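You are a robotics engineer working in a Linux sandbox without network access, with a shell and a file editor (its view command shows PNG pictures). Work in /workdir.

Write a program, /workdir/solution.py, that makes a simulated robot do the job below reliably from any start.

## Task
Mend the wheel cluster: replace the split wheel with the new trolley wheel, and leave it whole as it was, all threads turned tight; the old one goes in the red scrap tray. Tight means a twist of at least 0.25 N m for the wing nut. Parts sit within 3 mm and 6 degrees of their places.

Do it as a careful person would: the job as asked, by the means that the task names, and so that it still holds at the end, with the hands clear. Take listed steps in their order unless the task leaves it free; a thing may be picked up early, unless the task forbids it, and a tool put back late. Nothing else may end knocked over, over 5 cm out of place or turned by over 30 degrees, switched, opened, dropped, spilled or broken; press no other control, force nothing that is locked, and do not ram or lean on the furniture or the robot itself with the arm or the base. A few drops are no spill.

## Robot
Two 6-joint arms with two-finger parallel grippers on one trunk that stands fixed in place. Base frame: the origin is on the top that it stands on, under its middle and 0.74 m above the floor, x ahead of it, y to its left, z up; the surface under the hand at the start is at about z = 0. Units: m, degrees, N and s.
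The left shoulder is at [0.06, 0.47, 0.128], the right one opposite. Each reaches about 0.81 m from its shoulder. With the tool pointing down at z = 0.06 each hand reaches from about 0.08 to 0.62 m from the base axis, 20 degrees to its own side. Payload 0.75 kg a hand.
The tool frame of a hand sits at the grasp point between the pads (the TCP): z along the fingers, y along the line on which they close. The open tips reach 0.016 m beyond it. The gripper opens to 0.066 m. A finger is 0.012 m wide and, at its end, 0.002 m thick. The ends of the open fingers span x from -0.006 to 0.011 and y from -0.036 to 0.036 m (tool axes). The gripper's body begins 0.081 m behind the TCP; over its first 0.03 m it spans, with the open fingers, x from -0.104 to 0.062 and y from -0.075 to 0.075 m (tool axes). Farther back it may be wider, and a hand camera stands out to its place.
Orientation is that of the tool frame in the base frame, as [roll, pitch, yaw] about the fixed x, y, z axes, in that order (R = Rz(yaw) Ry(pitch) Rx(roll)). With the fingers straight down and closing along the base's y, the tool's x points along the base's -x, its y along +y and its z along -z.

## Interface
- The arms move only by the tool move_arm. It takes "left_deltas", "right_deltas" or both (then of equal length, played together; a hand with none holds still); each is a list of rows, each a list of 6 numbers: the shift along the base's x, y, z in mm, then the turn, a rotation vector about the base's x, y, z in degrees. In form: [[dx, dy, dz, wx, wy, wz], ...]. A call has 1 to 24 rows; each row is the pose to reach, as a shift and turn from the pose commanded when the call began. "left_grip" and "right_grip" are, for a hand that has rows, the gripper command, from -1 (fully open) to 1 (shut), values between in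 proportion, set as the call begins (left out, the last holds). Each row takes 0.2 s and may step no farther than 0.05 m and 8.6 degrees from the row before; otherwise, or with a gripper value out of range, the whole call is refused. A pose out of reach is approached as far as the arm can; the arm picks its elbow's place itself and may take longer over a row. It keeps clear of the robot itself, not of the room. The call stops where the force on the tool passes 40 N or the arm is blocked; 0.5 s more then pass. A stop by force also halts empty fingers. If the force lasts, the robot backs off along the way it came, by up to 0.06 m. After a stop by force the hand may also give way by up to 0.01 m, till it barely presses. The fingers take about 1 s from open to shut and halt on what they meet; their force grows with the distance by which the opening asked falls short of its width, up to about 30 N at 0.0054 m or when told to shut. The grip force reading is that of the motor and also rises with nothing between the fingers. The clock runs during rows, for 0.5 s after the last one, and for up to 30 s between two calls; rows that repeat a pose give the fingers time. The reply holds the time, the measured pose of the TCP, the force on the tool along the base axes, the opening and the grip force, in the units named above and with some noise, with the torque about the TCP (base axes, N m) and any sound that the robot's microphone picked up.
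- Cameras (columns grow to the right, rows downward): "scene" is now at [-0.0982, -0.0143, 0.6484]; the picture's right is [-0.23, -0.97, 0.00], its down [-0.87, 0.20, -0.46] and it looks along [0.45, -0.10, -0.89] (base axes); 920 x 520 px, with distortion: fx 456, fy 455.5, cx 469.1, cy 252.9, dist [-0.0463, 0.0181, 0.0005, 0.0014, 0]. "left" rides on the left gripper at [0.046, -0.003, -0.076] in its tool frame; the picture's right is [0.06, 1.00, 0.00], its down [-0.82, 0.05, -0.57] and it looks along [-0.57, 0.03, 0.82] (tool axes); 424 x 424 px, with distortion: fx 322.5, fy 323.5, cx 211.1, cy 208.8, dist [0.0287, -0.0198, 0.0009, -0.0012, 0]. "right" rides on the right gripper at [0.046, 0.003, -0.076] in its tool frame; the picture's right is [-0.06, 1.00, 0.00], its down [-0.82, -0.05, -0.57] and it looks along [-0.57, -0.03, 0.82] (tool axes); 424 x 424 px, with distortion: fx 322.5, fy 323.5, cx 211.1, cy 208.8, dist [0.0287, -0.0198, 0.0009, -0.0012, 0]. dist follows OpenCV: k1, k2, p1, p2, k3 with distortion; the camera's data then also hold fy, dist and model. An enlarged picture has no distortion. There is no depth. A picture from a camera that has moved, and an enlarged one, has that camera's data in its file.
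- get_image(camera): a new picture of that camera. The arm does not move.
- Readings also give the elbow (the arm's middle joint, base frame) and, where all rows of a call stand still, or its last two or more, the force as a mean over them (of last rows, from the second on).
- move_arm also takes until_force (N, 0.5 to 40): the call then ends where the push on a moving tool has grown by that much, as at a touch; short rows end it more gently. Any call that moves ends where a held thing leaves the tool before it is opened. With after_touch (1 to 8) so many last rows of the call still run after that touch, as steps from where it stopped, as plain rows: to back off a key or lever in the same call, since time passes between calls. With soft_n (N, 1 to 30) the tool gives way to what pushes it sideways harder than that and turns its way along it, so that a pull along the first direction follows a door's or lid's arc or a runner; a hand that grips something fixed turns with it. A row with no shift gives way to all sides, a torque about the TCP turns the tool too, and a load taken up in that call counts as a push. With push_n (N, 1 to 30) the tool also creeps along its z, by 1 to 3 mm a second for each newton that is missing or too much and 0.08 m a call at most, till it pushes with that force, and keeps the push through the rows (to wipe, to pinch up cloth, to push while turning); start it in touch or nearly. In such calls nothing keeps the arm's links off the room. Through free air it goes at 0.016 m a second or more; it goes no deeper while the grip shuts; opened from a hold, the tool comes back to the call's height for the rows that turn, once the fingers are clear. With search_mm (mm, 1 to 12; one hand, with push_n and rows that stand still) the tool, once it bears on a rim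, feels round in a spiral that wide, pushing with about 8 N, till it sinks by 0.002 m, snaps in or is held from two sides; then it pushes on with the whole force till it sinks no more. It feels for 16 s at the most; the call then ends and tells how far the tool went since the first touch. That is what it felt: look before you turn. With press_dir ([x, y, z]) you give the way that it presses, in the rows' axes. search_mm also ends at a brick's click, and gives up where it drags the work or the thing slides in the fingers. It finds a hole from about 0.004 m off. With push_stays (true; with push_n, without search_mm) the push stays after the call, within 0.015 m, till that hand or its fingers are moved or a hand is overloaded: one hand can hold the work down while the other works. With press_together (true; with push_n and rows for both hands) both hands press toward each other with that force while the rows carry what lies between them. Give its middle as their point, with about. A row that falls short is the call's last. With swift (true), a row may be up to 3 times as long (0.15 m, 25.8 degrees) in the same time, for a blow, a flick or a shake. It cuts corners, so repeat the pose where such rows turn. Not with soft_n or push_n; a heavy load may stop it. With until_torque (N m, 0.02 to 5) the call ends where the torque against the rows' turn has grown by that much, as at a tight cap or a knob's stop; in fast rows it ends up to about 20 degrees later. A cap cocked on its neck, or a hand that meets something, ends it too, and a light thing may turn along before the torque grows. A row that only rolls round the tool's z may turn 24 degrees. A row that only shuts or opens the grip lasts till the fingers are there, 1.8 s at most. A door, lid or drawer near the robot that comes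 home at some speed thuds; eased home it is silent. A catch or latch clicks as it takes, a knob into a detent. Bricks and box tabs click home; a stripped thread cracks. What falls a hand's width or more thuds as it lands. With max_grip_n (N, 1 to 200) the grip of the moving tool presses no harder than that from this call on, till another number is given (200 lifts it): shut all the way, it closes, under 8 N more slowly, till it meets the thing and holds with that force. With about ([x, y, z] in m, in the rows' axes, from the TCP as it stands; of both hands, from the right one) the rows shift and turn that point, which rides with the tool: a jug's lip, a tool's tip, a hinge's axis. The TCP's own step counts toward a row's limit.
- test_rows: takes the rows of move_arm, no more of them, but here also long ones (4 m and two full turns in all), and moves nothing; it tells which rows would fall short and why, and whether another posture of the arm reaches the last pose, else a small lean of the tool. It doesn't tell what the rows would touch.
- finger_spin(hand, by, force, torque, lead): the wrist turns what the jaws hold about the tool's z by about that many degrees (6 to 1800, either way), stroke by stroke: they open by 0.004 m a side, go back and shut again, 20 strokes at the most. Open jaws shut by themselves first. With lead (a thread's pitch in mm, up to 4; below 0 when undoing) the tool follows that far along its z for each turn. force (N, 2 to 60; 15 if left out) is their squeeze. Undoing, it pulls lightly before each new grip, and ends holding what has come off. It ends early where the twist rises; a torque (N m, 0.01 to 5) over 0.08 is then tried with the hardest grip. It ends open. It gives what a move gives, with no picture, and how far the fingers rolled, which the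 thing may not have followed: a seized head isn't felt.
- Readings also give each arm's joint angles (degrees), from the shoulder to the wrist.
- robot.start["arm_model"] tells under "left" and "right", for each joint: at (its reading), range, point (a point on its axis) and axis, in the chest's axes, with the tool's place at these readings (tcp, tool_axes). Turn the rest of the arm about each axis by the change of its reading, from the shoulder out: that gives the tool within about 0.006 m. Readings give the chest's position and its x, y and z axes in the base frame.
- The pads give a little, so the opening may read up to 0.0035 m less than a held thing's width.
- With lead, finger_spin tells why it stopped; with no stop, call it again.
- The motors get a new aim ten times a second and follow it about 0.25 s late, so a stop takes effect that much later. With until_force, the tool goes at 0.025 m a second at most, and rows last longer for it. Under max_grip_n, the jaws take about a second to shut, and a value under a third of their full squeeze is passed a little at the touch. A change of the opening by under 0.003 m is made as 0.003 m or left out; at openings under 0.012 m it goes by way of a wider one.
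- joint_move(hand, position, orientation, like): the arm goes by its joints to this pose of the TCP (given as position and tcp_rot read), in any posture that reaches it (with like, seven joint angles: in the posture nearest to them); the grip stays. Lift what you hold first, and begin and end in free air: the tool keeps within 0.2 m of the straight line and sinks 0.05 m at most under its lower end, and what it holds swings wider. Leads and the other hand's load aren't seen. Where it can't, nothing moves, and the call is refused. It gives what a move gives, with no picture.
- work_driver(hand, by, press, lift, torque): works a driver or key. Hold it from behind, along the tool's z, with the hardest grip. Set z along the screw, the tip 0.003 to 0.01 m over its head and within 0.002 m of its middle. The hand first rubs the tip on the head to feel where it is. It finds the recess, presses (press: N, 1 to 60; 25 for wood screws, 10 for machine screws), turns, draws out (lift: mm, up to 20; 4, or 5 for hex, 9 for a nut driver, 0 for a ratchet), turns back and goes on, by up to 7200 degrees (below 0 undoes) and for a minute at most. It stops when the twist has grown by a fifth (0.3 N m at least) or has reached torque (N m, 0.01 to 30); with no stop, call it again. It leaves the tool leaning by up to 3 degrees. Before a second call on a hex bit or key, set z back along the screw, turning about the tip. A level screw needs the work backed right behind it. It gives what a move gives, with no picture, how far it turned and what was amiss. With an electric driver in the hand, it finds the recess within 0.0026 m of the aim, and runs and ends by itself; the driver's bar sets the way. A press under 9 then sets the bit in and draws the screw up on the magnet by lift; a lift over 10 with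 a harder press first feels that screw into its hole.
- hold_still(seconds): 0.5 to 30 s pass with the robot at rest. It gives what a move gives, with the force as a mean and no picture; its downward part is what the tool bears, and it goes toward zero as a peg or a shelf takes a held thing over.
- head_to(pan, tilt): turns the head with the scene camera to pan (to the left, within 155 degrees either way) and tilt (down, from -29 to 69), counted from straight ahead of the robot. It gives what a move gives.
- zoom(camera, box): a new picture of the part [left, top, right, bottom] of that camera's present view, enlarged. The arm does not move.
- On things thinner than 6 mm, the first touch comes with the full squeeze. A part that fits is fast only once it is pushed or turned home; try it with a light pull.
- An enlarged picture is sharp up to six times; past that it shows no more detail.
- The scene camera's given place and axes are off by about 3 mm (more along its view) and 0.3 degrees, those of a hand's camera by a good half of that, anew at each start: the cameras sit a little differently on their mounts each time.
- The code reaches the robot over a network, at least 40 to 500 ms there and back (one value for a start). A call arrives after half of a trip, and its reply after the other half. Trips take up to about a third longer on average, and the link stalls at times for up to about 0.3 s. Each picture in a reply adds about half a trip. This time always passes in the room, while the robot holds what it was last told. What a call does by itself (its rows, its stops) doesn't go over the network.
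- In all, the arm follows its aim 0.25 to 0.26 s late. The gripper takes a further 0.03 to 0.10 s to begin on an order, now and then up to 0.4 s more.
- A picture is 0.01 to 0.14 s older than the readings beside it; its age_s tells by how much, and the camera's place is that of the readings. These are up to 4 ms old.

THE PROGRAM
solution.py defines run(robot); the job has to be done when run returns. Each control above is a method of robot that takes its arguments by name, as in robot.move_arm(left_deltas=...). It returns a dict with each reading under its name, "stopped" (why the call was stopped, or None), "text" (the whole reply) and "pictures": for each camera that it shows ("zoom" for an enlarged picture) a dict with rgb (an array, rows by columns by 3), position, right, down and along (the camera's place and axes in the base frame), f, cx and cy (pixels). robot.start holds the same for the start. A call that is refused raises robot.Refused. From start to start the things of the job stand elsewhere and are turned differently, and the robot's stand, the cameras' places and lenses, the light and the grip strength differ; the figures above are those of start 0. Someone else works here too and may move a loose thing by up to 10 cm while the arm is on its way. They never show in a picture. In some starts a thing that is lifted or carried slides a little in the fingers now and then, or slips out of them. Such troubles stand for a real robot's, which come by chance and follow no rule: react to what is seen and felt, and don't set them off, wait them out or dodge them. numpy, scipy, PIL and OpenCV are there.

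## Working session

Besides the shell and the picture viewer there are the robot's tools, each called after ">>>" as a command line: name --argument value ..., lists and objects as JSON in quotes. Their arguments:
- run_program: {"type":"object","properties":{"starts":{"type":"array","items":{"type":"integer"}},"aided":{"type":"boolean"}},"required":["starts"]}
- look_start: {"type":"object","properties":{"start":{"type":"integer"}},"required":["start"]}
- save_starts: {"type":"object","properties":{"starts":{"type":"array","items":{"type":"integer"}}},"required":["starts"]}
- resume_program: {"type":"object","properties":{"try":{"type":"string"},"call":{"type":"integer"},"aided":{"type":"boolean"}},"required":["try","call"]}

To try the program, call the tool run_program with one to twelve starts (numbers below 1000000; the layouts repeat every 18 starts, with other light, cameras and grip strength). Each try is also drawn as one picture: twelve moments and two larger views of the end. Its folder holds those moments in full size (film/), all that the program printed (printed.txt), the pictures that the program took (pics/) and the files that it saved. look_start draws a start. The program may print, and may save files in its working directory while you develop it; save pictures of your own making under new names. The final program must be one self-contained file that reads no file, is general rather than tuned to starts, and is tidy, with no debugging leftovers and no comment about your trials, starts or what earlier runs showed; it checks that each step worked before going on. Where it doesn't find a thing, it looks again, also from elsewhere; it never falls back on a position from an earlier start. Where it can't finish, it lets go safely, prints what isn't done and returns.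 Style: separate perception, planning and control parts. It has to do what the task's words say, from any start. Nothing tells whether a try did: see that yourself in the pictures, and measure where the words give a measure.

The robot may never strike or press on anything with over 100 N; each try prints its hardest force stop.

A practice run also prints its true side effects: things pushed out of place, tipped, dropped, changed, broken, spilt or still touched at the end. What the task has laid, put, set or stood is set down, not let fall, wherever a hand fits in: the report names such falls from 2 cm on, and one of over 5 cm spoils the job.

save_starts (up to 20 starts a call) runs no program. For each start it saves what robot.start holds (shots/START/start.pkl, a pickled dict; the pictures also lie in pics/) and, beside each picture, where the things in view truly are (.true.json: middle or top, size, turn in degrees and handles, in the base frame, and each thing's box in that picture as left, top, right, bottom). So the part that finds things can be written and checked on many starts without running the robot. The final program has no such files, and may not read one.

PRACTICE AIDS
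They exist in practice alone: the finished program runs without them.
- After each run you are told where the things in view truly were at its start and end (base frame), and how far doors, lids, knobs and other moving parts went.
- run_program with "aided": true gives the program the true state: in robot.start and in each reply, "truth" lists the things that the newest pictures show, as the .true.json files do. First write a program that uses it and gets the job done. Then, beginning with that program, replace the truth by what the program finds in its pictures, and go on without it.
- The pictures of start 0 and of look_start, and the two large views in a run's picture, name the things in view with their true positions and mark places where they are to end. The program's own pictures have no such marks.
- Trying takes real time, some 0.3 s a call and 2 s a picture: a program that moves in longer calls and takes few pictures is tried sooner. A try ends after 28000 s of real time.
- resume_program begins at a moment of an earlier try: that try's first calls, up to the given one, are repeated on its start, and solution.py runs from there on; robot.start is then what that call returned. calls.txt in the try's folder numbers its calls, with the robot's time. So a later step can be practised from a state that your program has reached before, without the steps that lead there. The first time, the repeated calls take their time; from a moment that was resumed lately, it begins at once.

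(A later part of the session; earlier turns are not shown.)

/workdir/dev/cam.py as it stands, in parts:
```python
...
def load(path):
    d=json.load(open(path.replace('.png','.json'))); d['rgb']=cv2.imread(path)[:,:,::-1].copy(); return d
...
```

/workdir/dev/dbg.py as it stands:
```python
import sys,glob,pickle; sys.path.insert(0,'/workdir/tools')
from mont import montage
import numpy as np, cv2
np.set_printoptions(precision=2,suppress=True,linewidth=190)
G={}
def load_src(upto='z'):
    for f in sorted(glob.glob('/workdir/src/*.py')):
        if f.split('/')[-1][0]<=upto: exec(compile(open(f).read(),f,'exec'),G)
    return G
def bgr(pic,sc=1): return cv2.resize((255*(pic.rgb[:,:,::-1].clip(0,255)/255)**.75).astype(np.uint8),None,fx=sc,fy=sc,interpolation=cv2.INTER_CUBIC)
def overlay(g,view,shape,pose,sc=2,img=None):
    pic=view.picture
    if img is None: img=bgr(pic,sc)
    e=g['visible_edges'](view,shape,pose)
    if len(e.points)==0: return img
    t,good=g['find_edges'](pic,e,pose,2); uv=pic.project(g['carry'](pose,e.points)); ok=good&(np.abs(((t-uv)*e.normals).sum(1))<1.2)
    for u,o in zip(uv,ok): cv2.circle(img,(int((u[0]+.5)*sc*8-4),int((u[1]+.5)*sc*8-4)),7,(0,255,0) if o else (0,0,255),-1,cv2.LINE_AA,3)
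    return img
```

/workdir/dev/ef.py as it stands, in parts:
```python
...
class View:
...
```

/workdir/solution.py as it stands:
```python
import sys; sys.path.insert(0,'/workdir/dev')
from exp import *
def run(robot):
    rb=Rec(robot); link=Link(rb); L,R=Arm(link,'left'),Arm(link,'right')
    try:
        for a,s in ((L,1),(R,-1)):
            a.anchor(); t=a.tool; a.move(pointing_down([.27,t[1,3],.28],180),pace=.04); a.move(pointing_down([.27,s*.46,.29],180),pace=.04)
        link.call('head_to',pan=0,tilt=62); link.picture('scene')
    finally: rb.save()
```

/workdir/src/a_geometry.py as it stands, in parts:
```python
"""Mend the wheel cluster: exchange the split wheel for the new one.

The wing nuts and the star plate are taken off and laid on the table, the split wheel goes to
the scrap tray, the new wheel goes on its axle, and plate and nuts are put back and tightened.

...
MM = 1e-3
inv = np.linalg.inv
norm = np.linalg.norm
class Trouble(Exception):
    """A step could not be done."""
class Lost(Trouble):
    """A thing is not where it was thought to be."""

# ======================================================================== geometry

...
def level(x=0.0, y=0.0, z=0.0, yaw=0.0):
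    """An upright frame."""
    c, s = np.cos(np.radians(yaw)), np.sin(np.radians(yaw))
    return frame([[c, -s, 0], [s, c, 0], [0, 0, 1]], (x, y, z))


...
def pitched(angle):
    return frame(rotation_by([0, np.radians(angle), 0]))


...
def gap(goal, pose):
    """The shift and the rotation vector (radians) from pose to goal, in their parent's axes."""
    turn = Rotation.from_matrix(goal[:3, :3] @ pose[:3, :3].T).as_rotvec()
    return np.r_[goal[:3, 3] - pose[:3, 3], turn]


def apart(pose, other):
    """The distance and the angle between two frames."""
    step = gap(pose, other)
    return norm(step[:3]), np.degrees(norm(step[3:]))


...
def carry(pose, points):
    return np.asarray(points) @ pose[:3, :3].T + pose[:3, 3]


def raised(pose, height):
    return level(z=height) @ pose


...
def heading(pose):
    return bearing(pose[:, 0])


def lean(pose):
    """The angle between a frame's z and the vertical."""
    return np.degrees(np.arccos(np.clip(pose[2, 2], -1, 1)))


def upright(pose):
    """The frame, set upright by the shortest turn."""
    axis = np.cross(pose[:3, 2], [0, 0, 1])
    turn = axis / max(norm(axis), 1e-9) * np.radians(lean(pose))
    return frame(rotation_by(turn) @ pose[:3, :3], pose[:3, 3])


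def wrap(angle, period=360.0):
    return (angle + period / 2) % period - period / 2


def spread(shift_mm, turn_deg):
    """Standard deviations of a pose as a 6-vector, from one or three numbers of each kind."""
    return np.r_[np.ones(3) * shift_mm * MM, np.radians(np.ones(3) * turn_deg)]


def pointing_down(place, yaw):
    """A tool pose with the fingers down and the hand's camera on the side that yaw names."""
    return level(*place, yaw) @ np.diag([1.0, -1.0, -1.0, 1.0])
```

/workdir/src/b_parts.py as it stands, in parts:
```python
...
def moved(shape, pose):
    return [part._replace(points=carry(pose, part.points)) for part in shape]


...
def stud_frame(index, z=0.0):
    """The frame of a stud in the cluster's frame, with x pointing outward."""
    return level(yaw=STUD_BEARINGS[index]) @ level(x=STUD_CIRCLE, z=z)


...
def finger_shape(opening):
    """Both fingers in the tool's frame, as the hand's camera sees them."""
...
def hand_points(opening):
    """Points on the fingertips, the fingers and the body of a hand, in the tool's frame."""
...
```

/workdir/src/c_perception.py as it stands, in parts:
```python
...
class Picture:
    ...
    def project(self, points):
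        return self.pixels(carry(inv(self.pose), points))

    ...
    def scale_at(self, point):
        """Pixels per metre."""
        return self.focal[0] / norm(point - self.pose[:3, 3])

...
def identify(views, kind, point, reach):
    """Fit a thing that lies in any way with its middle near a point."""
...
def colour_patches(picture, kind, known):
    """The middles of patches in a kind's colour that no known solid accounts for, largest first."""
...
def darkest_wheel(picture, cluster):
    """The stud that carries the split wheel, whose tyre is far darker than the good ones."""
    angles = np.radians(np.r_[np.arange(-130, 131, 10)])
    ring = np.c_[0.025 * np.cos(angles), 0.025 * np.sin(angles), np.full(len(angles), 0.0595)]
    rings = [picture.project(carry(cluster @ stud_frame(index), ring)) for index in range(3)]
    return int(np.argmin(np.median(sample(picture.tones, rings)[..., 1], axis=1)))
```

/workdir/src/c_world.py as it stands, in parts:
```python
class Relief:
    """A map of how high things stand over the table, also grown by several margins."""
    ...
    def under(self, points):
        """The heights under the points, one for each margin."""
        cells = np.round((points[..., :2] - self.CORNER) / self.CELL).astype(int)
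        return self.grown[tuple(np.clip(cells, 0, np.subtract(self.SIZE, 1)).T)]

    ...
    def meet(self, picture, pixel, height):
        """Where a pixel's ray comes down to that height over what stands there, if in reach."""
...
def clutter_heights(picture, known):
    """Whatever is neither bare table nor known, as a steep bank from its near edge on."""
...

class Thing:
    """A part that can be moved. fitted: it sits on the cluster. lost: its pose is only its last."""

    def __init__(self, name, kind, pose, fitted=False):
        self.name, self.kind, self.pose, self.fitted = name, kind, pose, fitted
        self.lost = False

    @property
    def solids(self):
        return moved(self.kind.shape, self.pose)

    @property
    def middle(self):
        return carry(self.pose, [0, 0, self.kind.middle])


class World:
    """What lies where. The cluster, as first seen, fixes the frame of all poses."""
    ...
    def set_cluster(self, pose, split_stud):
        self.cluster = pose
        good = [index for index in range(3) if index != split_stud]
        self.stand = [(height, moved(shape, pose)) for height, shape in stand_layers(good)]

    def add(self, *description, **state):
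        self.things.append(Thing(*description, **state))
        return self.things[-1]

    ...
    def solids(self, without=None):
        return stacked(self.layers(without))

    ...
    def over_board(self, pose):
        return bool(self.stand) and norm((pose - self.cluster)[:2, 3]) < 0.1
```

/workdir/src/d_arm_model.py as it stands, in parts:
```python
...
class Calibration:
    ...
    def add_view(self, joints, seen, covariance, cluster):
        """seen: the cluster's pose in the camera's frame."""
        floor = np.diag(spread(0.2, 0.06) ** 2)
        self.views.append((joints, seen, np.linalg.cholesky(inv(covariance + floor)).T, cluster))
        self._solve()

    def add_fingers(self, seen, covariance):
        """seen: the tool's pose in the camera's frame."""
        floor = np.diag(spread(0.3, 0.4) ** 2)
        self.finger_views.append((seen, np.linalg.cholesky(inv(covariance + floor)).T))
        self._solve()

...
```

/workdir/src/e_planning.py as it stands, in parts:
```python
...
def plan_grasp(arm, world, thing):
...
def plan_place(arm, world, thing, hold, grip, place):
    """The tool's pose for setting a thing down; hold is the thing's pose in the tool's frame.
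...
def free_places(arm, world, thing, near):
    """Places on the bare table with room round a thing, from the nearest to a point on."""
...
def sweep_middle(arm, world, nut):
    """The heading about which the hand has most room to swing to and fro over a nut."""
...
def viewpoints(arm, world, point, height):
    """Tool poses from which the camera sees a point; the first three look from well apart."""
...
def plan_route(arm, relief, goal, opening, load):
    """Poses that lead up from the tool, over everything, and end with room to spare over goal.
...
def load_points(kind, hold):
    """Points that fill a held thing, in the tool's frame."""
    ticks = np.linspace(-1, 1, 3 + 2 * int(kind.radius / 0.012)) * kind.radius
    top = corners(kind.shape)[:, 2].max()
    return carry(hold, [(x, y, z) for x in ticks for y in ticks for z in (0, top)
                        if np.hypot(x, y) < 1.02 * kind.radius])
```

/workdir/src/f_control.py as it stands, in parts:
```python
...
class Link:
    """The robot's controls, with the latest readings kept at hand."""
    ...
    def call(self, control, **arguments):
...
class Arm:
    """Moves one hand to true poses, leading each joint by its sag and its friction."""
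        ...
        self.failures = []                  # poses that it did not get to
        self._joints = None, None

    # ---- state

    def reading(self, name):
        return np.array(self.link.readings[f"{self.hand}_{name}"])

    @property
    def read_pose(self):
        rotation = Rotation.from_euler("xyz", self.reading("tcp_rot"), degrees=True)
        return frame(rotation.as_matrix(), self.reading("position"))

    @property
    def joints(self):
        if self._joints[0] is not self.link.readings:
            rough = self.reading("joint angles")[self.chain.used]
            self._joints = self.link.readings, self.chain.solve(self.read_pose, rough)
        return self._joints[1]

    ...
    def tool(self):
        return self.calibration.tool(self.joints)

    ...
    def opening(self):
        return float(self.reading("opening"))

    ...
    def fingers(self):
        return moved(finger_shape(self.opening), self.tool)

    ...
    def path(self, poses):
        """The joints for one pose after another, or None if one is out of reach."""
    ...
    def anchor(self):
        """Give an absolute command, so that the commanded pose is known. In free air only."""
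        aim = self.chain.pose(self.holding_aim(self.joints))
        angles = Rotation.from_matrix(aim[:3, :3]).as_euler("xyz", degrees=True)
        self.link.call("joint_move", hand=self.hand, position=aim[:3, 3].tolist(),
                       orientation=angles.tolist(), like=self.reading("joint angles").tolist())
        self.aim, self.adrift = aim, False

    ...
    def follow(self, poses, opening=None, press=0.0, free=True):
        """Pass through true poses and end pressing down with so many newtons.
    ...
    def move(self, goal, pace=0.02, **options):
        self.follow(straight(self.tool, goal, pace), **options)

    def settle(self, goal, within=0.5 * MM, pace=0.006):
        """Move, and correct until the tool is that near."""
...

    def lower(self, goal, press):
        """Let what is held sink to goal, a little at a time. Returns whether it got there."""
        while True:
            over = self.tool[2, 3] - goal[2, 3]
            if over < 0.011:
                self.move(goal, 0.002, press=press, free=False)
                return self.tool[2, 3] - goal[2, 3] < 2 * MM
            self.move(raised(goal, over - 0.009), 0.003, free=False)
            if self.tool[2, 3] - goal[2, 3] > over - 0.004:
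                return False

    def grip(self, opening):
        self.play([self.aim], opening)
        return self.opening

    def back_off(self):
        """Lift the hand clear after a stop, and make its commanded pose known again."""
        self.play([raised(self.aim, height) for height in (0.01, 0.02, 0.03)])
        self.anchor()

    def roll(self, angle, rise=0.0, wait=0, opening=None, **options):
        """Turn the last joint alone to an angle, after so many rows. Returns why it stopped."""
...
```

```bash
cd /workdir; python3 - <<'EOF'
s=open('src/f_control.py').read()
old=s[s.index('    def lower(self, goal, press):'):s.index('    def grip(self, opening):')]
new='''    def slide(self, goal, press=0.0):
        """Take what is held up or down to goal, a little at a time. Returns whether it got there."""
        while True:
            way = goal[2, 3] - self.tool[2, 3]
            left = np.sign(way) * max(0, abs(way) - 0.010) * (abs(way) > 0.014)
            self.move(raised(goal, -left), 0.003, press=0 if left else press, free=False)
            short = np.sign(way) * (goal[2, 3] - left - self.tool[2, 3])
            if short > (2 * MM if press and not left else 5 * MM):
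                return False
            if not left:
                return True

'''
s=s.replace(old,new)
s+='''

Held = namedtuple("Held", "thing hold grip width")      # hold: the thing's pose in the tool's frame


class Hands:
    """Both arms: one at a time is out over the table while the other rests at the side."""

    def __init__(self, link, world):
        self.world, self.arms = world, [Arm(link, "left"), Arm(link, "right")]
        self.out, self.held = None, None

    @staticmethod
    def rest_pose(arm):
        return pointing_down((0.27, arm.side * 0.46, 0.29), 180)

    def clear_view(self):
        for arm in self.arms:
            arm.anchor()
            arm.move(pointing_down((0.27, arm.tool[1, 3], 0.28), 180), 0.035)
            arm.move(self.rest_pose(arm), 0.035)

    def rest(self):
        if self.out:
            self.travel(self.out, self.rest_pose(self.out))
        self.out = None

    def travel(self, arm, goal, opening=FULL_OPENING):
        """Go over everything to goal, or to the lowest pose above it that has room to spare."""
        if self.out is not arm:
            self.rest()
        self.out = arm
        if arm.adrift:
            arm.back_off()
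        if self.held:
            thing, hold, grip, _ = self.held
            arm.follow(plan_route(arm, self.world.relief(thing), goal, grip.width, load_points(thing.kind, hold)))
            self.check_hold()
        else:
            arm.follow(plan_route(arm, self.world.relief(), goal, opening, hand_points(0)[0]), opening)

    def shut(self, grip):
        """Close the fingers on a part. Returns their opening."""
        width = self.out.grip(0)
        if abs(width - grip.width) > 3.5 * MM:
            self.out.grip(grip.opening)
            raise Trouble(f"the fingers shut to {width / MM:.0f} mm")
        return width

    def check_hold(self):
        """Note where the held thing is now; raises Lost if it has left the fingers."""
        thing, hold, _, width = self.held
        thing.pose = self.out.tool @ hold
        if self.out.opening < 0.6 * width:
            self.held = None
            raise Lost("it slipped out of the fingers")

    def release(self):
        self.check_hold()
        opening, self.held = self.held.grip.opening, None
        self.out.grip(opening)
        self.travel(self.out, self.out.tool, opening)
'''
open('src/f_control.py','w').write(s)
s=open('src/a_geometry.py').read()
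s=s.replace('''# ======================================================================== geometry''','''class Stuck(Trouble):
    """A thing does not come off with a light pull."""


# ======================================================================== geometry''')
open('src/a_geometry.py','w').write(s)
EOF
cat > src/g_job.py <<'EOF'


# ========================================================================= the job

class Eyes:
    """Takes the pictures that it needs, and keeps the world's poses up to date."""

    HEAD_POSES = ((0, 62), (30, 58), (-30, 58), (0, 45))
    SURE = 0.55                     # the share of a shape's edges that has to be seen

    def __init__(self, link, hands, world):
        self.link, self.hands, self.world = link, hands, world
        self.head_correction = np.eye(4)

    def overview(self, box=None):
        picture = self.link.picture("scene", box)
        picture.pose = self.head_correction @ picture.pose
        return picture

    def overviews(self):
        self.hands.rest()
        for pan, tilt in self.HEAD_POSES:
            self.link.call("head_to", pan=pan, tilt=tilt)
            yield self.overview()

    def enlarged(self, picture, point, radius):
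        half = max(45, 2.6 * radius * picture.scale_at(point))
        size = np.array([picture.width, picture.height])
        middle = np.clip(picture.project(point), half, size - half)
        return self.overview([*(middle - half), *(middle + half)])

    def search(self, picture, kind, near=None, fingers=()):
        """The best fit of a kind of thing at the patches of its colour, or None."""
        known, relief, fits = [*fingers, *self.world.solids()], self.world.relief(), []
        points = [relief.meet(picture, patch, kind.middle) for patch in colour_patches(picture, kind, known)[:12]]
        points = [point for point in points if point is not None]
        if near is not None:
            points = [point for point in points if norm((point - near)[:2]) < 0.2] or points
        for point in points[:6]:
            close = picture if fingers or not kind.grips else self.enlarged(picture, point, kind.radius)
            view = self.world.view(close, None, point[2] - kind.middle + 0.01, fingers)
            fits.append(identify([view], kind, point, 0.012 + 0.3 * kind.radius))
            if fits[-1].support > 0.78:
                break
        return max((fit for fit in fits if fit.support > self.SURE and fit.count > 25), key=merit, default=None)

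    def find_cluster(self):
        """Fix the world's frame by the cluster. Returns the stud of the split wheel."""
        for picture in self.overviews():
            fit = self.search(picture, CLUSTER)
            if fit:
                cluster = level(*fit.pose[:2, 3], 0, heading(fit.pose))
                split_stud = darkest_wheel(picture, fit.pose)
                self.head_correction = cluster @ inv(fit.pose)
                self.world.set_cluster(cluster, split_stud)
                return split_stud
        raise Trouble("the cluster is not to be seen")

    def find(self, thing):
        """Look for a thing with the head's camera, and then with a hand's all round its last place."""
        near = None if thing.pose is None else thing.middle
        thing.lost, thing.fitted = True, False
        fits = (self.search(picture, thing.kind, near) for picture in self.overviews())
        fit = next(filter(None, itertools.chain(fits, self.search_by_hand(thing.kind, near))), None)
        if fit is None:
            raise Trouble(f"the {thing.name} is not to be seen")
        thing.pose, thing.lost = fit.pose, False
        if near is not None and thing.kind.grips:
            self.examine(thing)
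        elif lean(thing.pose) < 10:
            thing.pose = raised(upright(thing.pose), -thing.pose[2, 3])

    def search_by_hand(self, kind, near):
        for point in ([] if near is None else [near * [1, 1, 0]]) + [self.world.cluster[:3, 3]]:
            arm = self.nearest_arm(point)
            for pose in viewpoints(arm, self.world, point, 0.17)[:6]:
                self.hands.travel(arm, pose)
                yield self.search(arm.look(), kind, near, arm.fingers())

    def examine(self, thing):
        """Measure how a thing lies, from several sides."""
        arm, views = self.nearest_arm(thing.middle), []
        for pose in viewpoints(arm, self.world, thing.middle, 0.055 + thing.kind.radius)[:3]:
            self.hands.travel(arm, pose)
            views.append(self.world.view(self.look(arm, thing), thing, thing.pose[2, 3] + 0.005, arm.fingers()))
        if views:
            fit = max(identify(views, thing.kind, thing.middle, 0.012),
                      locate(views, thing.kind.shape, [thing.pose], spread(8, 15), 0.012, 2, 12), key=merit)
            if fit.support < self.SURE:
                raise Lost("it does not look the same from near by")
            thing.pose = upright(fit.pose) if lean(fit.pose) < 4 else fit.pose
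            thing.fitted = self.world.on_stud(thing)

    def map_clutter(self):
        self.world.clutter = clutter_heights(next(self.overviews()), self.world.solids())

    def nearest_arm(self, point):
        return self.calibrated(min(self.hands.arms, key=lambda arm: norm(point - arm.chain.shoulder)))

    def cluster_shape(self, without=None):
        return moved(self.world.solids(without), inv(self.world.cluster))

    def calibrated(self, arm):
        """The arm, once it has seen its fingers and, from three sides, the cluster."""
        calibration, cluster = arm.calibration, self.world.cluster
        if len(calibration.views) >= 3:
            return arm
        for pose in viewpoints(arm, self.world, cluster[:3, 3] + [0, 0, 0.05], 0.10):
            self.hands.travel(arm, raised(pose, 0 if calibration.views else 0.015))
            picture = arm.look()
            if not calibration.finger_views:
                fit = locate([View(picture, [], [])], finger_shape(arm.opening), [arm.tool], spread(2, 0.3), 0.006)
                if fit.support > 0.4:
                    calibration.add_fingers(inv(picture.pose) @ fit.pose, fit.covariance)
                    picture.pose = arm.tool @ calibration.mount
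            guesses = [cluster @ level(yaw=turn) for turn in (0, -6, 6)]
            fit = locate([View(picture, arm.fingers(), [])], self.cluster_shape(), guesses, spread(20, 5), 0.045, 4, 10)
            if fit.support > self.SURE and fit.count > 120:
                calibration.add_view(arm.joints, inv(picture.pose) @ fit.pose, fit.covariance, cluster)
            if len(calibration.views) >= 3:
                return arm
        raise Trouble(f"the {arm.hand} hand's camera does not make out the cluster")

    def look(self, arm, subject):
        """A picture from a hand; over the board, the arm's pose is corrected by what it shows."""
        picture, cluster = arm.look(), self.world.cluster
        if self.world.over_board(subject.pose):
            before = arm.calibration.correction
            fit = refine([View(picture, arm.fingers(), [])], self.cluster_shape(), cluster,
                         before @ cluster, spread(1.5, 0.25))
            if fit.support > self.SURE and fit.count > 60:
                arm.calibration.correction = cluster @ inv(fit.pose) @ before
                picture.pose = arm.tool @ arm.calibration.mount
        return picture

    def track(self, arm, thing):
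        """Measure a thing that should lie under the hand."""
        kind, level_now = thing.kind, lean(thing.pose) < 4
        view = self.world.view(self.look(arm, thing), thing, thing.pose[2, 3], arm.fingers())
        turns = np.arange(-kind.period / 2, kind.period / 2, 15) if level_now and kind.period else [0]
        sigma = spread((1, 1, 2), (1, 1, 10)) if thing.fitted else spread((10, 10, 2.5), (2, 2, 10))
        fit = locate([view], kind.shape, [thing.pose @ level(yaw=turn) for turn in turns], sigma,
                     0.005 if thing.fitted else 0.02, 4)
        if fit.support < self.SURE or fit.count < 25:
            raise Lost("it is not where it was")
        thing.pose = upright(fit.pose) if lean(fit.pose) < 4 else fit.pose

    def track_held(self, arm):
        """Measure how the held thing sits in the fingers."""
        self.hands.check_hold()
        thing, hold = self.hands.held[:2]
        picture = self.look(arm, thing)
        view = View(picture, arm.fingers(), self.world.solids(thing))
        guesses = [arm.tool @ pitched(angle) @ hold for angle in (0, -10, 10)]
        fit = locate([view], thing.kind.shape, guesses[:1], spread(3, 4), 0.006)
        if fit.support < 0.7:
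            fit = max(fit, locate([view], thing.kind.shape, guesses, spread(5, 8), 0.012, 4, 12), key=merit)
        if fit.support > 0.45:
            self.hands.held = self.hands.held._replace(hold=inv(arm.tool) @ fit.pose)
        self.hands.check_hold()


class Job:
    TIGHT_TWIST = 0.5               # N m as read: twice what is asked, as the joints' friction is in it
    STROKES = 5                     # half turns between two looks at a nut

    def __init__(self, robot):
        self.world, link = World(), Link(robot)
        self.hands = Hands(link, self.world)
        self.eyes = Eyes(link, self.hands, self.world)
        self.nuts = [self.world.add(f"wing nut {index + 1}", NUT) for index in range(3)]
        self.plate = self.world.add("star plate", PLATE)
        self.split_wheel = self.world.add("split wheel", SPLIT_WHEEL)
        self.new_wheel = self.world.add("new wheel", WHEEL)
        self.tray = self.world.add("scrap tray", TRAY)
        self.axle, self.loosened = None, set()

    def steps(self):
        """(what, the thing that it is about, an action that says whether it is done)"""
        return [
            ("find the parts", None, self.survey),
            *((f"take off {nut.name}", nut, partial(self.take_off, nut)) for nut in self.nuts),
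            ("take off the star plate", self.plate, partial(self.lay_down, self.plate)),
            ("put the split wheel in the scrap tray", self.split_wheel, self.scrap),
            ("fit the new wheel", self.new_wheel, self.fit_wheel),
            ("put the star plate back", self.plate, self.fit_plate),
            *((f"tighten {nut.name}", nut, partial(self.fasten, index)) for index, nut in enumerate(self.nuts)),
        ]

    # ---- the steps

    def survey(self):
        self.hands.clear_view()
        split_stud = self.eyes.find_cluster()
        cluster = self.world.cluster
        self.axle = cluster @ stud_frame(split_stud, WHEEL_SEAT)
        self.split_wheel.fit_at(self.axle)
        self.plate.fit_at(raised(cluster, PLATE_SEAT))
        for index, nut in enumerate(self.nuts):
            nut.fit_at(level(*(cluster @ stud_frame(index, NUT_SEAT))[:3, 3], heading(cluster)))
        self.eyes.find(self.tray)
        self.eyes.find(self.new_wheel)
        self.eyes.map_clutter()
        return True

    def take_off(self, nut):
        if nut.fitted and nut not in self.loosened:
            self.unscrew(nut)
            return False
        try:
            return self.lay_down(nut)
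        except Stuck:
            self.loosened.discard(nut)
            raise

    def lay_down(self, thing):
        if self.hands.held or not self.world.stands_free(thing):
            self.bring(thing, None)
        return self.world.stands_free(thing)

    def scrap(self):
        self.bring(self.split_wheel, Place(raised(self.tray.pose, TRAY_FLOOR), None))
        self.eyes.find(self.tray)
        inside = (inv(self.tray.pose) @ self.split_wheel.pose)[:3, 3]
        return np.abs(inside[:2]).max() < TRAY_INSIDE - 0.02 and lean(self.split_wheel.pose) < 10

    def fit_wheel(self):
        self.bring(self.new_wheel, Place(self.axle, STUD_TOP))
        return self.new_wheel.fitted

    def fit_plate(self):
        self.bring(self.plate, Place(raised(self.world.cluster, PLATE_SEAT), STUD_TOP))
        return self.plate.fitted

    def fasten(self, index):
        if self.nuts[index].fitted:
            return self.screw_down(self.nuts[index])
        self.bring(self.nuts[index], Place(self.world.cluster @ stud_frame(index, THREAD_TOP), STUD_TOP))
        return False

    # ---- carrying

    def bring(self, thing, place):
        """Take a thing to a place, or else to the bare table, from where that is easier."""
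        if not self.hands.held:
            self.pick(self.eyes.calibrated(self.arm_for(thing, place)), thing)
        arm = self.hands.out
        self.eyes.track_held(arm)
        if place is None or self.placing(place).pose is None or place.entry and self.misses(thing):
            near = thing.middle if place is None else place.pose[:3, 3]
            places = free_places(arm, self.world, thing, near)[:150:3]
            place = next((spot for spot in places if self.placing(spot).cost < 2 + lean(thing.pose) / 6), None)
            if place is None:
                raise Trouble("there is no room on the table")
        self.put(arm, place)

    def misses(self, thing):
        """Whether a fresh grip is due, as the thing has twice failed to go on in this one."""
        return thing.misses >= 2

    def arm_for(self, thing, place):
        def cost(arm):
            grasp = plan_grasp(arm, self.world, thing)
            total = grasp.cost + 0.3 * (arm is not self.hands.out)
            if place and grasp.pose is not None:
                hold = inv(grasp.pose) @ thing.pose
                total += min(30, plan_place(arm, self.world, thing, hold, grasp.grip, place).cost)
            return total + 3 * norm((thing.middle - arm.chain.shoulder)[:2])

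        return min(self.hands.arms, key=cost)

    def placing(self, place):
        return plan_place(self.hands.out, self.world, *self.hands.held[:3], place)

    def reach(self, arm, thing, planner):
        """Hover over a thing, measure it, and take the open fingers down round it."""
        plan = planner()
        for _ in range(4):
            if plan.pose is None:
                break
            try:
                self.hands.travel(arm, plan.pose, plan.grip.opening)
                self.eyes.track(arm, thing)
                before, plan = plan, planner()
                if plan.grip is before.grip and np.less(apart(plan.pose, before.pose), (0.006, 12)).all():
                    arm.settle(raised(plan.pose, min(0.025, arm.tool[2, 3] - plan.pose[2, 3])), MM)
                    arm.settle(plan.pose)
                    return plan
            except Trouble as trouble:
                if not isinstance(trouble, Lost):
                    arm.failures.append(plan.pose)
                raise
        raise Lost("the hand finds no way to grip it")

    def pick(self, arm, thing):
        grip = self.reach(arm, thing, partial(plan_grasp, arm, self.world, thing)).grip
        width = self.hands.shut(grip)
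        hold = inv(arm.tool) @ thing.pose
        hold[1, 3] -= carry(hold, [0, 0, grip.height])[1]
        self.hands.held, thing.misses = Held(thing, hold, grip, width), 0
        lift = max(0.012, STUD_TOP + 0.005 - thing.pose[2, 3] if thing.fitted else 0)
        start = arm.tool
        if not arm.slide(raised(start, lift)):
            arm.move(start, 0.003, free=False)
            self.hands.release()
            raise Stuck("it does not come off")
        thing.fitted = False
        self.hands.check_hold()

    def put(self, arm, place):
        thing = self.hands.held.thing
        goal = self.aim(arm, place, None)
        for shift in ((0, 0), (1, 0), (-0.5, 0.9), (-0.5, -0.9)) if place.entry else ():
            over = place.entry + 0.004 - place.pose[2, 3]
            arm.settle(raised(goal, over), MM)
            goal = self.aim(arm, place, goal)
            arm.settle(level(*np.multiply(shift, MM), over) @ goal, 0.35 * MM)
            if arm.slide(level(*np.multiply(shift, MM)) @ goal, press=1.5):
                break
            arm.slide(raised(goal, over))
            thing.misses += 0.5
        else:
            if place.entry:
                raise Trouble("it does not go on")
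            if not arm.slide(raised(goal, -MM), press=1.0) and arm.tool[2, 3] > goal[2, 3] + 0.005:
                self.world.taken.append(place.pose[:3, 3])
                raise Trouble("something lies in its way")
        self.hands.release()
        self.eyes.track(arm, thing)
        if place.entry and norm((thing.pose - place.pose)[:3, 3]) < 2.5 * MM and lean(thing.pose) < 6:
            thing.fitted = True

    def aim(self, arm, place, goal):
        """The tool's goal for a place, as planned from a look over it."""
        for _ in range(3):
            if goal is None:
                goal = self.placing(place).pose
                if goal is None:
                    break
                self.hands.travel(arm, goal)
            self.eyes.track_held(arm)
            before, goal = goal, self.placing(place).pose
            if goal is not None and np.less(apart(goal, before), (0.008, 8)).all():
                return goal
            goal = None
        raise Trouble("the hand finds no way to set it down")

    # ---- turning

    def strokes(self, nut, sense):
        """Grip a nut's wings again and again; yields the arm and the last joint's end of the sweep.

        The caller turns the nut each time; sense is 1 to undo it and -1 to do it up.
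        """
        arm = self.eyes.nearest_arm(nut.middle)
        middle = sweep_middle(arm, self.world, nut)
        self.reach(arm, nut, partial(plan_turning_grip, nut, middle, sense))
        end = arm.joints[5] + 90 * sense - wrap(heading(arm.tool) - middle)
        for stroke in range(self.STROKES):
            if stroke:
                arm.roll(arm.joints[5] - 180 * sense, wait=4, opening=WING_TIPS.opening)
            self.hands.shut(WING_TIPS)
            yield arm, end

    def turn(self, arm, nut, angle, **options):
        """Turn a gripped nut till the last joint is at an angle. Returns whether that was cut short."""
        start = arm.joints[5]
        height = nut.pose[2, 3]
        rise = np.clip(height + THREAD_PITCH * (angle - start) / 360, NUT_SEAT - MM, max(height, THREAD_TOP)) - height
        stopped = arm.roll(angle + np.sign(angle - start), rise, **options)
        turned = arm.joints[5] - start
        nut.pose = nut.pose @ level(z=rise * min(1, abs(turned) / max(abs(angle - start), 1)), yaw=turned)
        if arm.opening < WING_TIPS.width - 4 * MM:
            raise Trouble("the fingers slipped off its wings")
        return bool(stopped)

    def let_go(self, arm):
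        arm.grip(WING_TIPS.opening)
        self.hands.travel(arm, arm.tool, WING_TIPS.opening)

    def unscrew(self, nut):
        left = None
        for arm, end in self.strokes(nut, 1):
            if left is None:
                left = 360 * max(1, (THREAD_TOP + MM - nut.pose[2, 3]) / THREAD_PITCH)
            left -= end - arm.joints[5]
            if self.turn(arm, nut, end):
                raise Trouble("it does not turn")
            if left <= 0:
                self.loosened.add(nut)
                break
        self.let_go(arm)

    def screw_down(self, nut):
        """Some strokes on a nut. Returns whether it is tight and seen to sit on the plate."""
        tight, idle = False, [0.1]
        for arm, end in self.strokes(nut, -1):
            if len(idle) == 1 and nut.pose[2, 3] > THREAD_TOP - MM:
                arm.move(arm.tool, press=1.5, free=False)
            snug = nut.snug or self.turn(arm, nut, end, until_torque=0.2)
            wanted = self.TIGHT_TWIST + max(0, np.median(idle) - 0.1)
            while (snug or arm.twist > wanted - 0.25) and arm.twist < wanted and arm.joints[5] > end - 10:
                self.turn(arm, nut, arm.joints[5] - 4)
            tight, nut.snug = arm.twist >= wanted, arm.twist > wanted - 0.25
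            if tight:
                break
            idle.append(arm.twist)
        self.let_go(arm)
        if tight:
            self.eyes.track(arm, nut)
            if nut.pose[2, 3] > NUT_SEAT + 1.5 * MM:
                nut.snug = False
                self.unscrew(nut)
                raise Trouble("it went tight above the plate")
        return tight

    # ---- keeping on

    def persist(self, thing, action):
        """Repeat an action until it is done, and see to what goes wrong on the way."""
        setbacks = 0
        for _ in range(24):
            try:
                if thing and thing.lost:
                    self.eyes.find(thing)
                if action():
                    return
            except Trouble as trouble:
                setbacks += 1
                if thing is None or setbacks > 8:
                    raise
                print(f"  {thing.name}: {trouble}")
                self.steady(thing, trouble)
        raise Trouble("it does not get any further")

    def steady(self, thing, trouble):
        """After a setback: find out what the hand still holds, and open it if that is nothing."""
        if self.hands.held:
            try:
                return self.hands.check_hold()
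            except Lost as loss:
                trouble = loss
        thing.lost |= isinstance(trouble, Lost)
        if self.hands.out and self.hands.out.opening < WING_TIPS.opening - 0.008:
            self.hands.out.grip(WING_TIPS.opening)

    def finish(self):
        """Set down what is still held, and take the hands away."""
        if self.hands.held:
            self.persist(self.hands.held.thing, lambda: not self.hands.held or self.lay_down(self.hands.held.thing))
        self.hands.rest()


def run(robot):
    job = Job(robot)
    steps = job.steps()
    try:
        while steps:
            job.persist(*steps[0][1:])
            print(f"Done: {steps.pop(0)[0]}.")
    except Trouble as trouble:
        print(f"Stopped: {trouble}. Not done: {'; '.join(step[0] for step in steps)}.")
    try:
        job.finish()
    except Trouble as trouble:
        print(f"The hands are not clear: {trouble}.")
EOF
python3 - <<'EOF'
s=open('/workdir/src/c_world.py').read()
old=s[s.index('class Thing:'):s.index('    @property\n    def solids(self):\n        return moved')]
new='''class Thing:
    """A part that can be moved."""

    def __init__(self, name, kind):
        self.name, self.kind, self.pose = name, kind, None
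        self.lost = True            # its pose is at most where it was last
        self.fitted = False         # it sits on the cluster
        self.snug = False           # a nut that has begun to bear on the plate
        self.misses = 0

    def fit_at(self, pose):
        self.pose, self.lost, self.fitted = pose, False, True

'''
s=s.replace(old,new)
s=s.replace('''    def add(self, *description, **state):
        self.things.append(Thing(*description, **state))''','''    def add(self, name, kind):
        self.things.append(Thing(name, kind))''')
s+='''
    def on_stud(self, thing):
        """Whether a thing is threaded on the studs, or on one of them."""
        local = inv(self.cluster) @ thing.pose
        seats = [np.eye(4)] if thing.kind is PLATE else [stud_frame(index) for index in range(3)]
        return (any(norm((local - seat)[:2, 3]) < 2.5 * MM for seat in seats)
                and WHEEL_SEAT - 0.005 < local[2, 3] < STUD_TOP - MM and lean(local) < 8)

    def stands_free(self, thing):
        """Whether a thing stands upright on the table, clear of all else."""
        rim = carry(thing.pose, [level(yaw=yaw)[:3, 0] * thing.kind.radius for yaw in range(0, 360, 20)])
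        return (lean(thing.pose) < 6 and thing.pose[2, 3] < 0.006
                and self.relief(thing).under(rim)[:, -1].max() < Relief.MARGINS[-1] + MM)
'''
open('/workdir/src/c_world.py','w').write(s)
EOF
cat > tools/build.py <<'EOF'
import glob,sys
src=''.join(open(f).read() for f in sorted(glob.glob('/workdir/src/*.py')))
if len(sys.argv)>1 and sys.argv[1]=='final': out=src
else: out=src+'\n\n'+open('/workdir/dev/tail.py').read()+''.join('\n'+open(f'/workdir/dev/{a}.py').read() if not '=' in a else '\n'+a+'\n' for a in sys.argv[1:])
compile(out,'s','exec'); open('/workdir/solution.py','w').write(out); print(len(src.split('\n')),'lines')
EOF
cat > dev/tail.py <<'EOF'
# ---------------- development logging
import sys, os, pickle, time, traceback, glob
sys.path.insert(0,'/workdir/dev')
from dbg import overlay, bgr
np.set_printoptions(precision=1,suppress=True,linewidth=200)
RESUME=None; HOOK=None
class D: n=0; t=0; truth=[]; f=None; depth=0; job=None; log=[]; lastfit=None
def dbg(*a): print('%4d %6.1f'%(D.n,D.t),' '*D.depth,*a,file=D.f,flush=True)
class Rec:
    def __init__(s,r): s.r=r; s.Refused=r.Refused; s.start=r.start
    def __getattr__(s,n):
        def f(**k):
            try: o=getattr(s.r,n)(**k)
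            except s.Refused as e: dbg('REFUSED',n,e); raise
            D.n+=1; D.t=o.get('time',D.t); D.truth=o.get('truth',D.truth)
            D.log.append((D.n,n,k,{a:b for a,b in o.items() if a!='pictures'}))
            extra=[l for l in o['text'].split('\n') if l and not l.startswith(('left','right','chest','head','time','taken'))] if n in('move_arm','joint_move') else []
            if o.get('stopped') or extra: dbg('STOP' if o.get('stopped') else 'TEXT',n,o.get('stopped'),'' if extra==[o.get('stopped')] else extra)
            return o
        return f
def pz(p): return 'None' if p is None else '(%.1f %.1f %.1f h%.1f l%.1f)'%(*(p[:3,3]*1000),heading(p),min(lean(p),180-lean(p)))
def tru(th):
    if th.pose is None: return ''
    nm={id(NUT):'wing nut',id(PLATE):'star plate',id(WHEEL):'trolley wheel',id(SPLIT_WHEEL):'split wheel',id(TRAY):'scrap tray'}[id(th.kind)]
    c=carry(th.pose,{'wing nut':(0,0,.01),'star plate':(-.015,0,.0105),'scrap tray':(0,0,.015)}.get(nm,(0,0,.014)))
    cl=[t for t in D.truth if t['name']==nm]
    if not cl: return ''
    fix=getattr(D,'fix',np.eye(4)); t=min(cl,key=lambda t:norm(carry(fix,t['centre'])-c))
    return 'truth-est %s yaw %s tilt %s'%((carry(fix,t['centre'])-c)*1000,t['yaw'],t['tilt'])
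def hook(cls,name,after=None,enter=True):
    fn=getattr(cls,name)
    def w(self,*a,**k):
        ds=' '.join(x.hand if isinstance(x,Arm) else x.name if isinstance(x,Thing) else pz(x) if isinstance(x,np.ndarray) and x.shape==(4,4) else pz(x.pose) if isinstance(x,Place) else '%.1f'%x if isinstance(x,(int,float)) else '' for x in a)
        if enter: dbg(name,ds)
        D.depth+=enter
        try: r=fn(self,*a,**k)
        except Trouble as e:
            if not getattr(e,'told',0): dbg('!!',name,ds,type(e).__name__,e); e.told=1
            raise
        finally: D.depth-=enter
        if after: dbg('' if enter else name+' '+ds,'->',after(self,r,*a))
        return r
    setattr(cls,name,w)
_locate,_refine=locate,refine
def save_ov(tag,views,shape,fit):
    im=[overlay(globals(),v,shape,fit.pose,sc=1.5 if v.picture.width<500 else 1) for v in views]
    cv2.imwrite('ov/%04d_%s.jpg'%(D.n,tag),np.hstack(im),[1,88])
def locate(views,shape,*a,**k):
    D.inloc=1; f=_locate(views,shape,*a,**k); D.inloc=0; D.k=getattr(D,'k',0)+1
    dbg('locate %.2f %d'%(f.support,f.count),pz(f.pose)); save_ov('loc%d'%D.k,views,shape,f); return f
def refine(views,shape,pose,*a,**k):
    f=_refine(views,shape,pose,*a,**k)
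    if not getattr(D,'inloc',0): g=gap(f.pose,pose); dbg('cluster %.2f %d'%(f.support,f.count),g[:3]*1000,np.degrees(g[3:]).round(2).tolist()); save_ov('clu',views,shape,f)
    return f
def _fc(s,r):
    sp=[t for t in D.truth if t['name']=='star plate']
    if sp:
        C=level(*sp[0]['centre'][:2],0,sp[0]['yaw']+90)@level(.015); C[:2,3]=np.round(C[:2,3]/.005)*.005; D.fix=s.world.cluster@inv(C)
    return pz(s.world.cluster),r
hook(Eyes,'find_cluster',_fc); hook(Eyes,'find',lambda s,r,t:pz(t.pose)+tru(t)); hook(Eyes,'examine')
hook(Eyes,'track',lambda s,r,a,t:pz(t.pose)+tru(t),False)
hook(Eyes,'track_held',lambda s,r,a:'hold '+pz(s.hands.held.hold)+' '+pz(s.hands.held.thing.pose)+tru(s.hands.held.thing),False)
hook(Hands,'travel',lambda s,r,a,*x:pz(a.tool),False); hook(Hands,'shut',lambda s,r,g:'%.1f'%(r*1000),False); hook(Hands,'release')
hook(Arm,'settle',lambda s,r,g,*x:'%s'%(gap(g,s.tool)[:3]*1000),False); hook(Arm,'slide',lambda s,r,g,*x:'%s %s F %s'%(r,gap(g,s.tool)[:3]*1000,s.reading('contact_force')),False); hook(Arm,'back_off',lambda s,r:pz(s.tool),False)
for _n in 'pick put unscrew screw_down'.split(): hook(Job,_n)
hook(Job,'turn',lambda s,r,a,n,x:'%s j6 %.1f M %.2f open %.1f z %.1f F %s %s'%(r,a.joints[5],a.twist,a.opening*1000,a.tool[2,3]*1000,a.reading('contact_force'),tru(n)),False)
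def state(job):
    return dict(things=[{k:v for k,v in vars(t).items() if k!='kind'} for t in job.world.things],cluster=job.world.cluster,clutter=job.world.clutter,axle=job.axle,hc=job.eyes.head_correction,fix=getattr(D,'fix',np.eye(4)),
        out=job.hands.out and job.hands.out.hand,split=getattr(job.world,'split_stud',0),loosened=[n.name for n in job.loosened],
        held=job.hands.held and (job.hands.held.thing.name,job.hands.held.hold,tuple(job.hands.held.grip),job.hands.held.width),
        arms=[dict(own={k:getattr(a,k) for k in('aim','adrift','bias','friction')},cal={k:v for k,v in vars(a.calibration).items() if k!='chain'}) for a in job.hands.arms])
def restore(job,s):
    for t,d in zip(job.world.things,s['things']): vars(t).update(d)
    job.world.set_cluster(s['cluster'],s['split']); job.world.clutter=s['clutter']; job.axle=s['axle']; job.eyes.head_correction=s['hc']; D.fix=s['fix']
    for a,d in zip(job.hands.arms,s['arms']):
        vars(a).update(d['own']); vars(a.calibration).update(d['cal'])
        if a.hand==s['out']: job.hands.out=a
    by={t.name:t for t in job.world.things}; job.loosened={by[n] for n in s['loosened']}
    if s['held']: job.hands.held=Held(by[s['held'][0]],s['held'][1],Grip(*s['held'][2]),s['held'][3])
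_run=run; _steps=Job.steps; _init=Job.__init__
def _steps2(job):
    D.job=job; st=_steps(job)
    def wrapped(i,what,action):
        def f():
            if i: pickle.dump(dict(state(job),step=i,start=D.start),open('state/%d.pkl'%D.n,'wb'))
            dbg('==',what); return action()
        return f
    st=[(w,t,wrapped(i,w,a)) for i,(w,t,a) in enumerate(st)]
    if RESUME: restore(job,D.state); job.eyes.link.readings=D.now; st=st[D.state['step']:]
    return HOOK(job,st) if HOOK else st
Job.steps=_steps2
def run(robot):
    os.makedirs('ov',exist_ok=True); os.makedirs('state',exist_ok=True); D.f=open('dbg.txt','w'); rb=Rec(robot); t0=time.time()
    if RESUME:
        D.state=pickle.load(open('/workdir/runs/%s/state/%d.pkl'%RESUME,'rb')); D.now=robot.start; rb.start=D.state['start']; D.n=RESUME[1]
    D.start=rb.start
    try: _run(rb)
    except Exception: traceback.print_exc(file=D.f); raise
    finally: dbg('END real %.0f cpu %.0f'%(time.time()-t0,time.process_time())); pickle.dump(D.log,open('log.pkl','wb'))
EOF
python3 tools/build.py
```

```text
1737 lines
```

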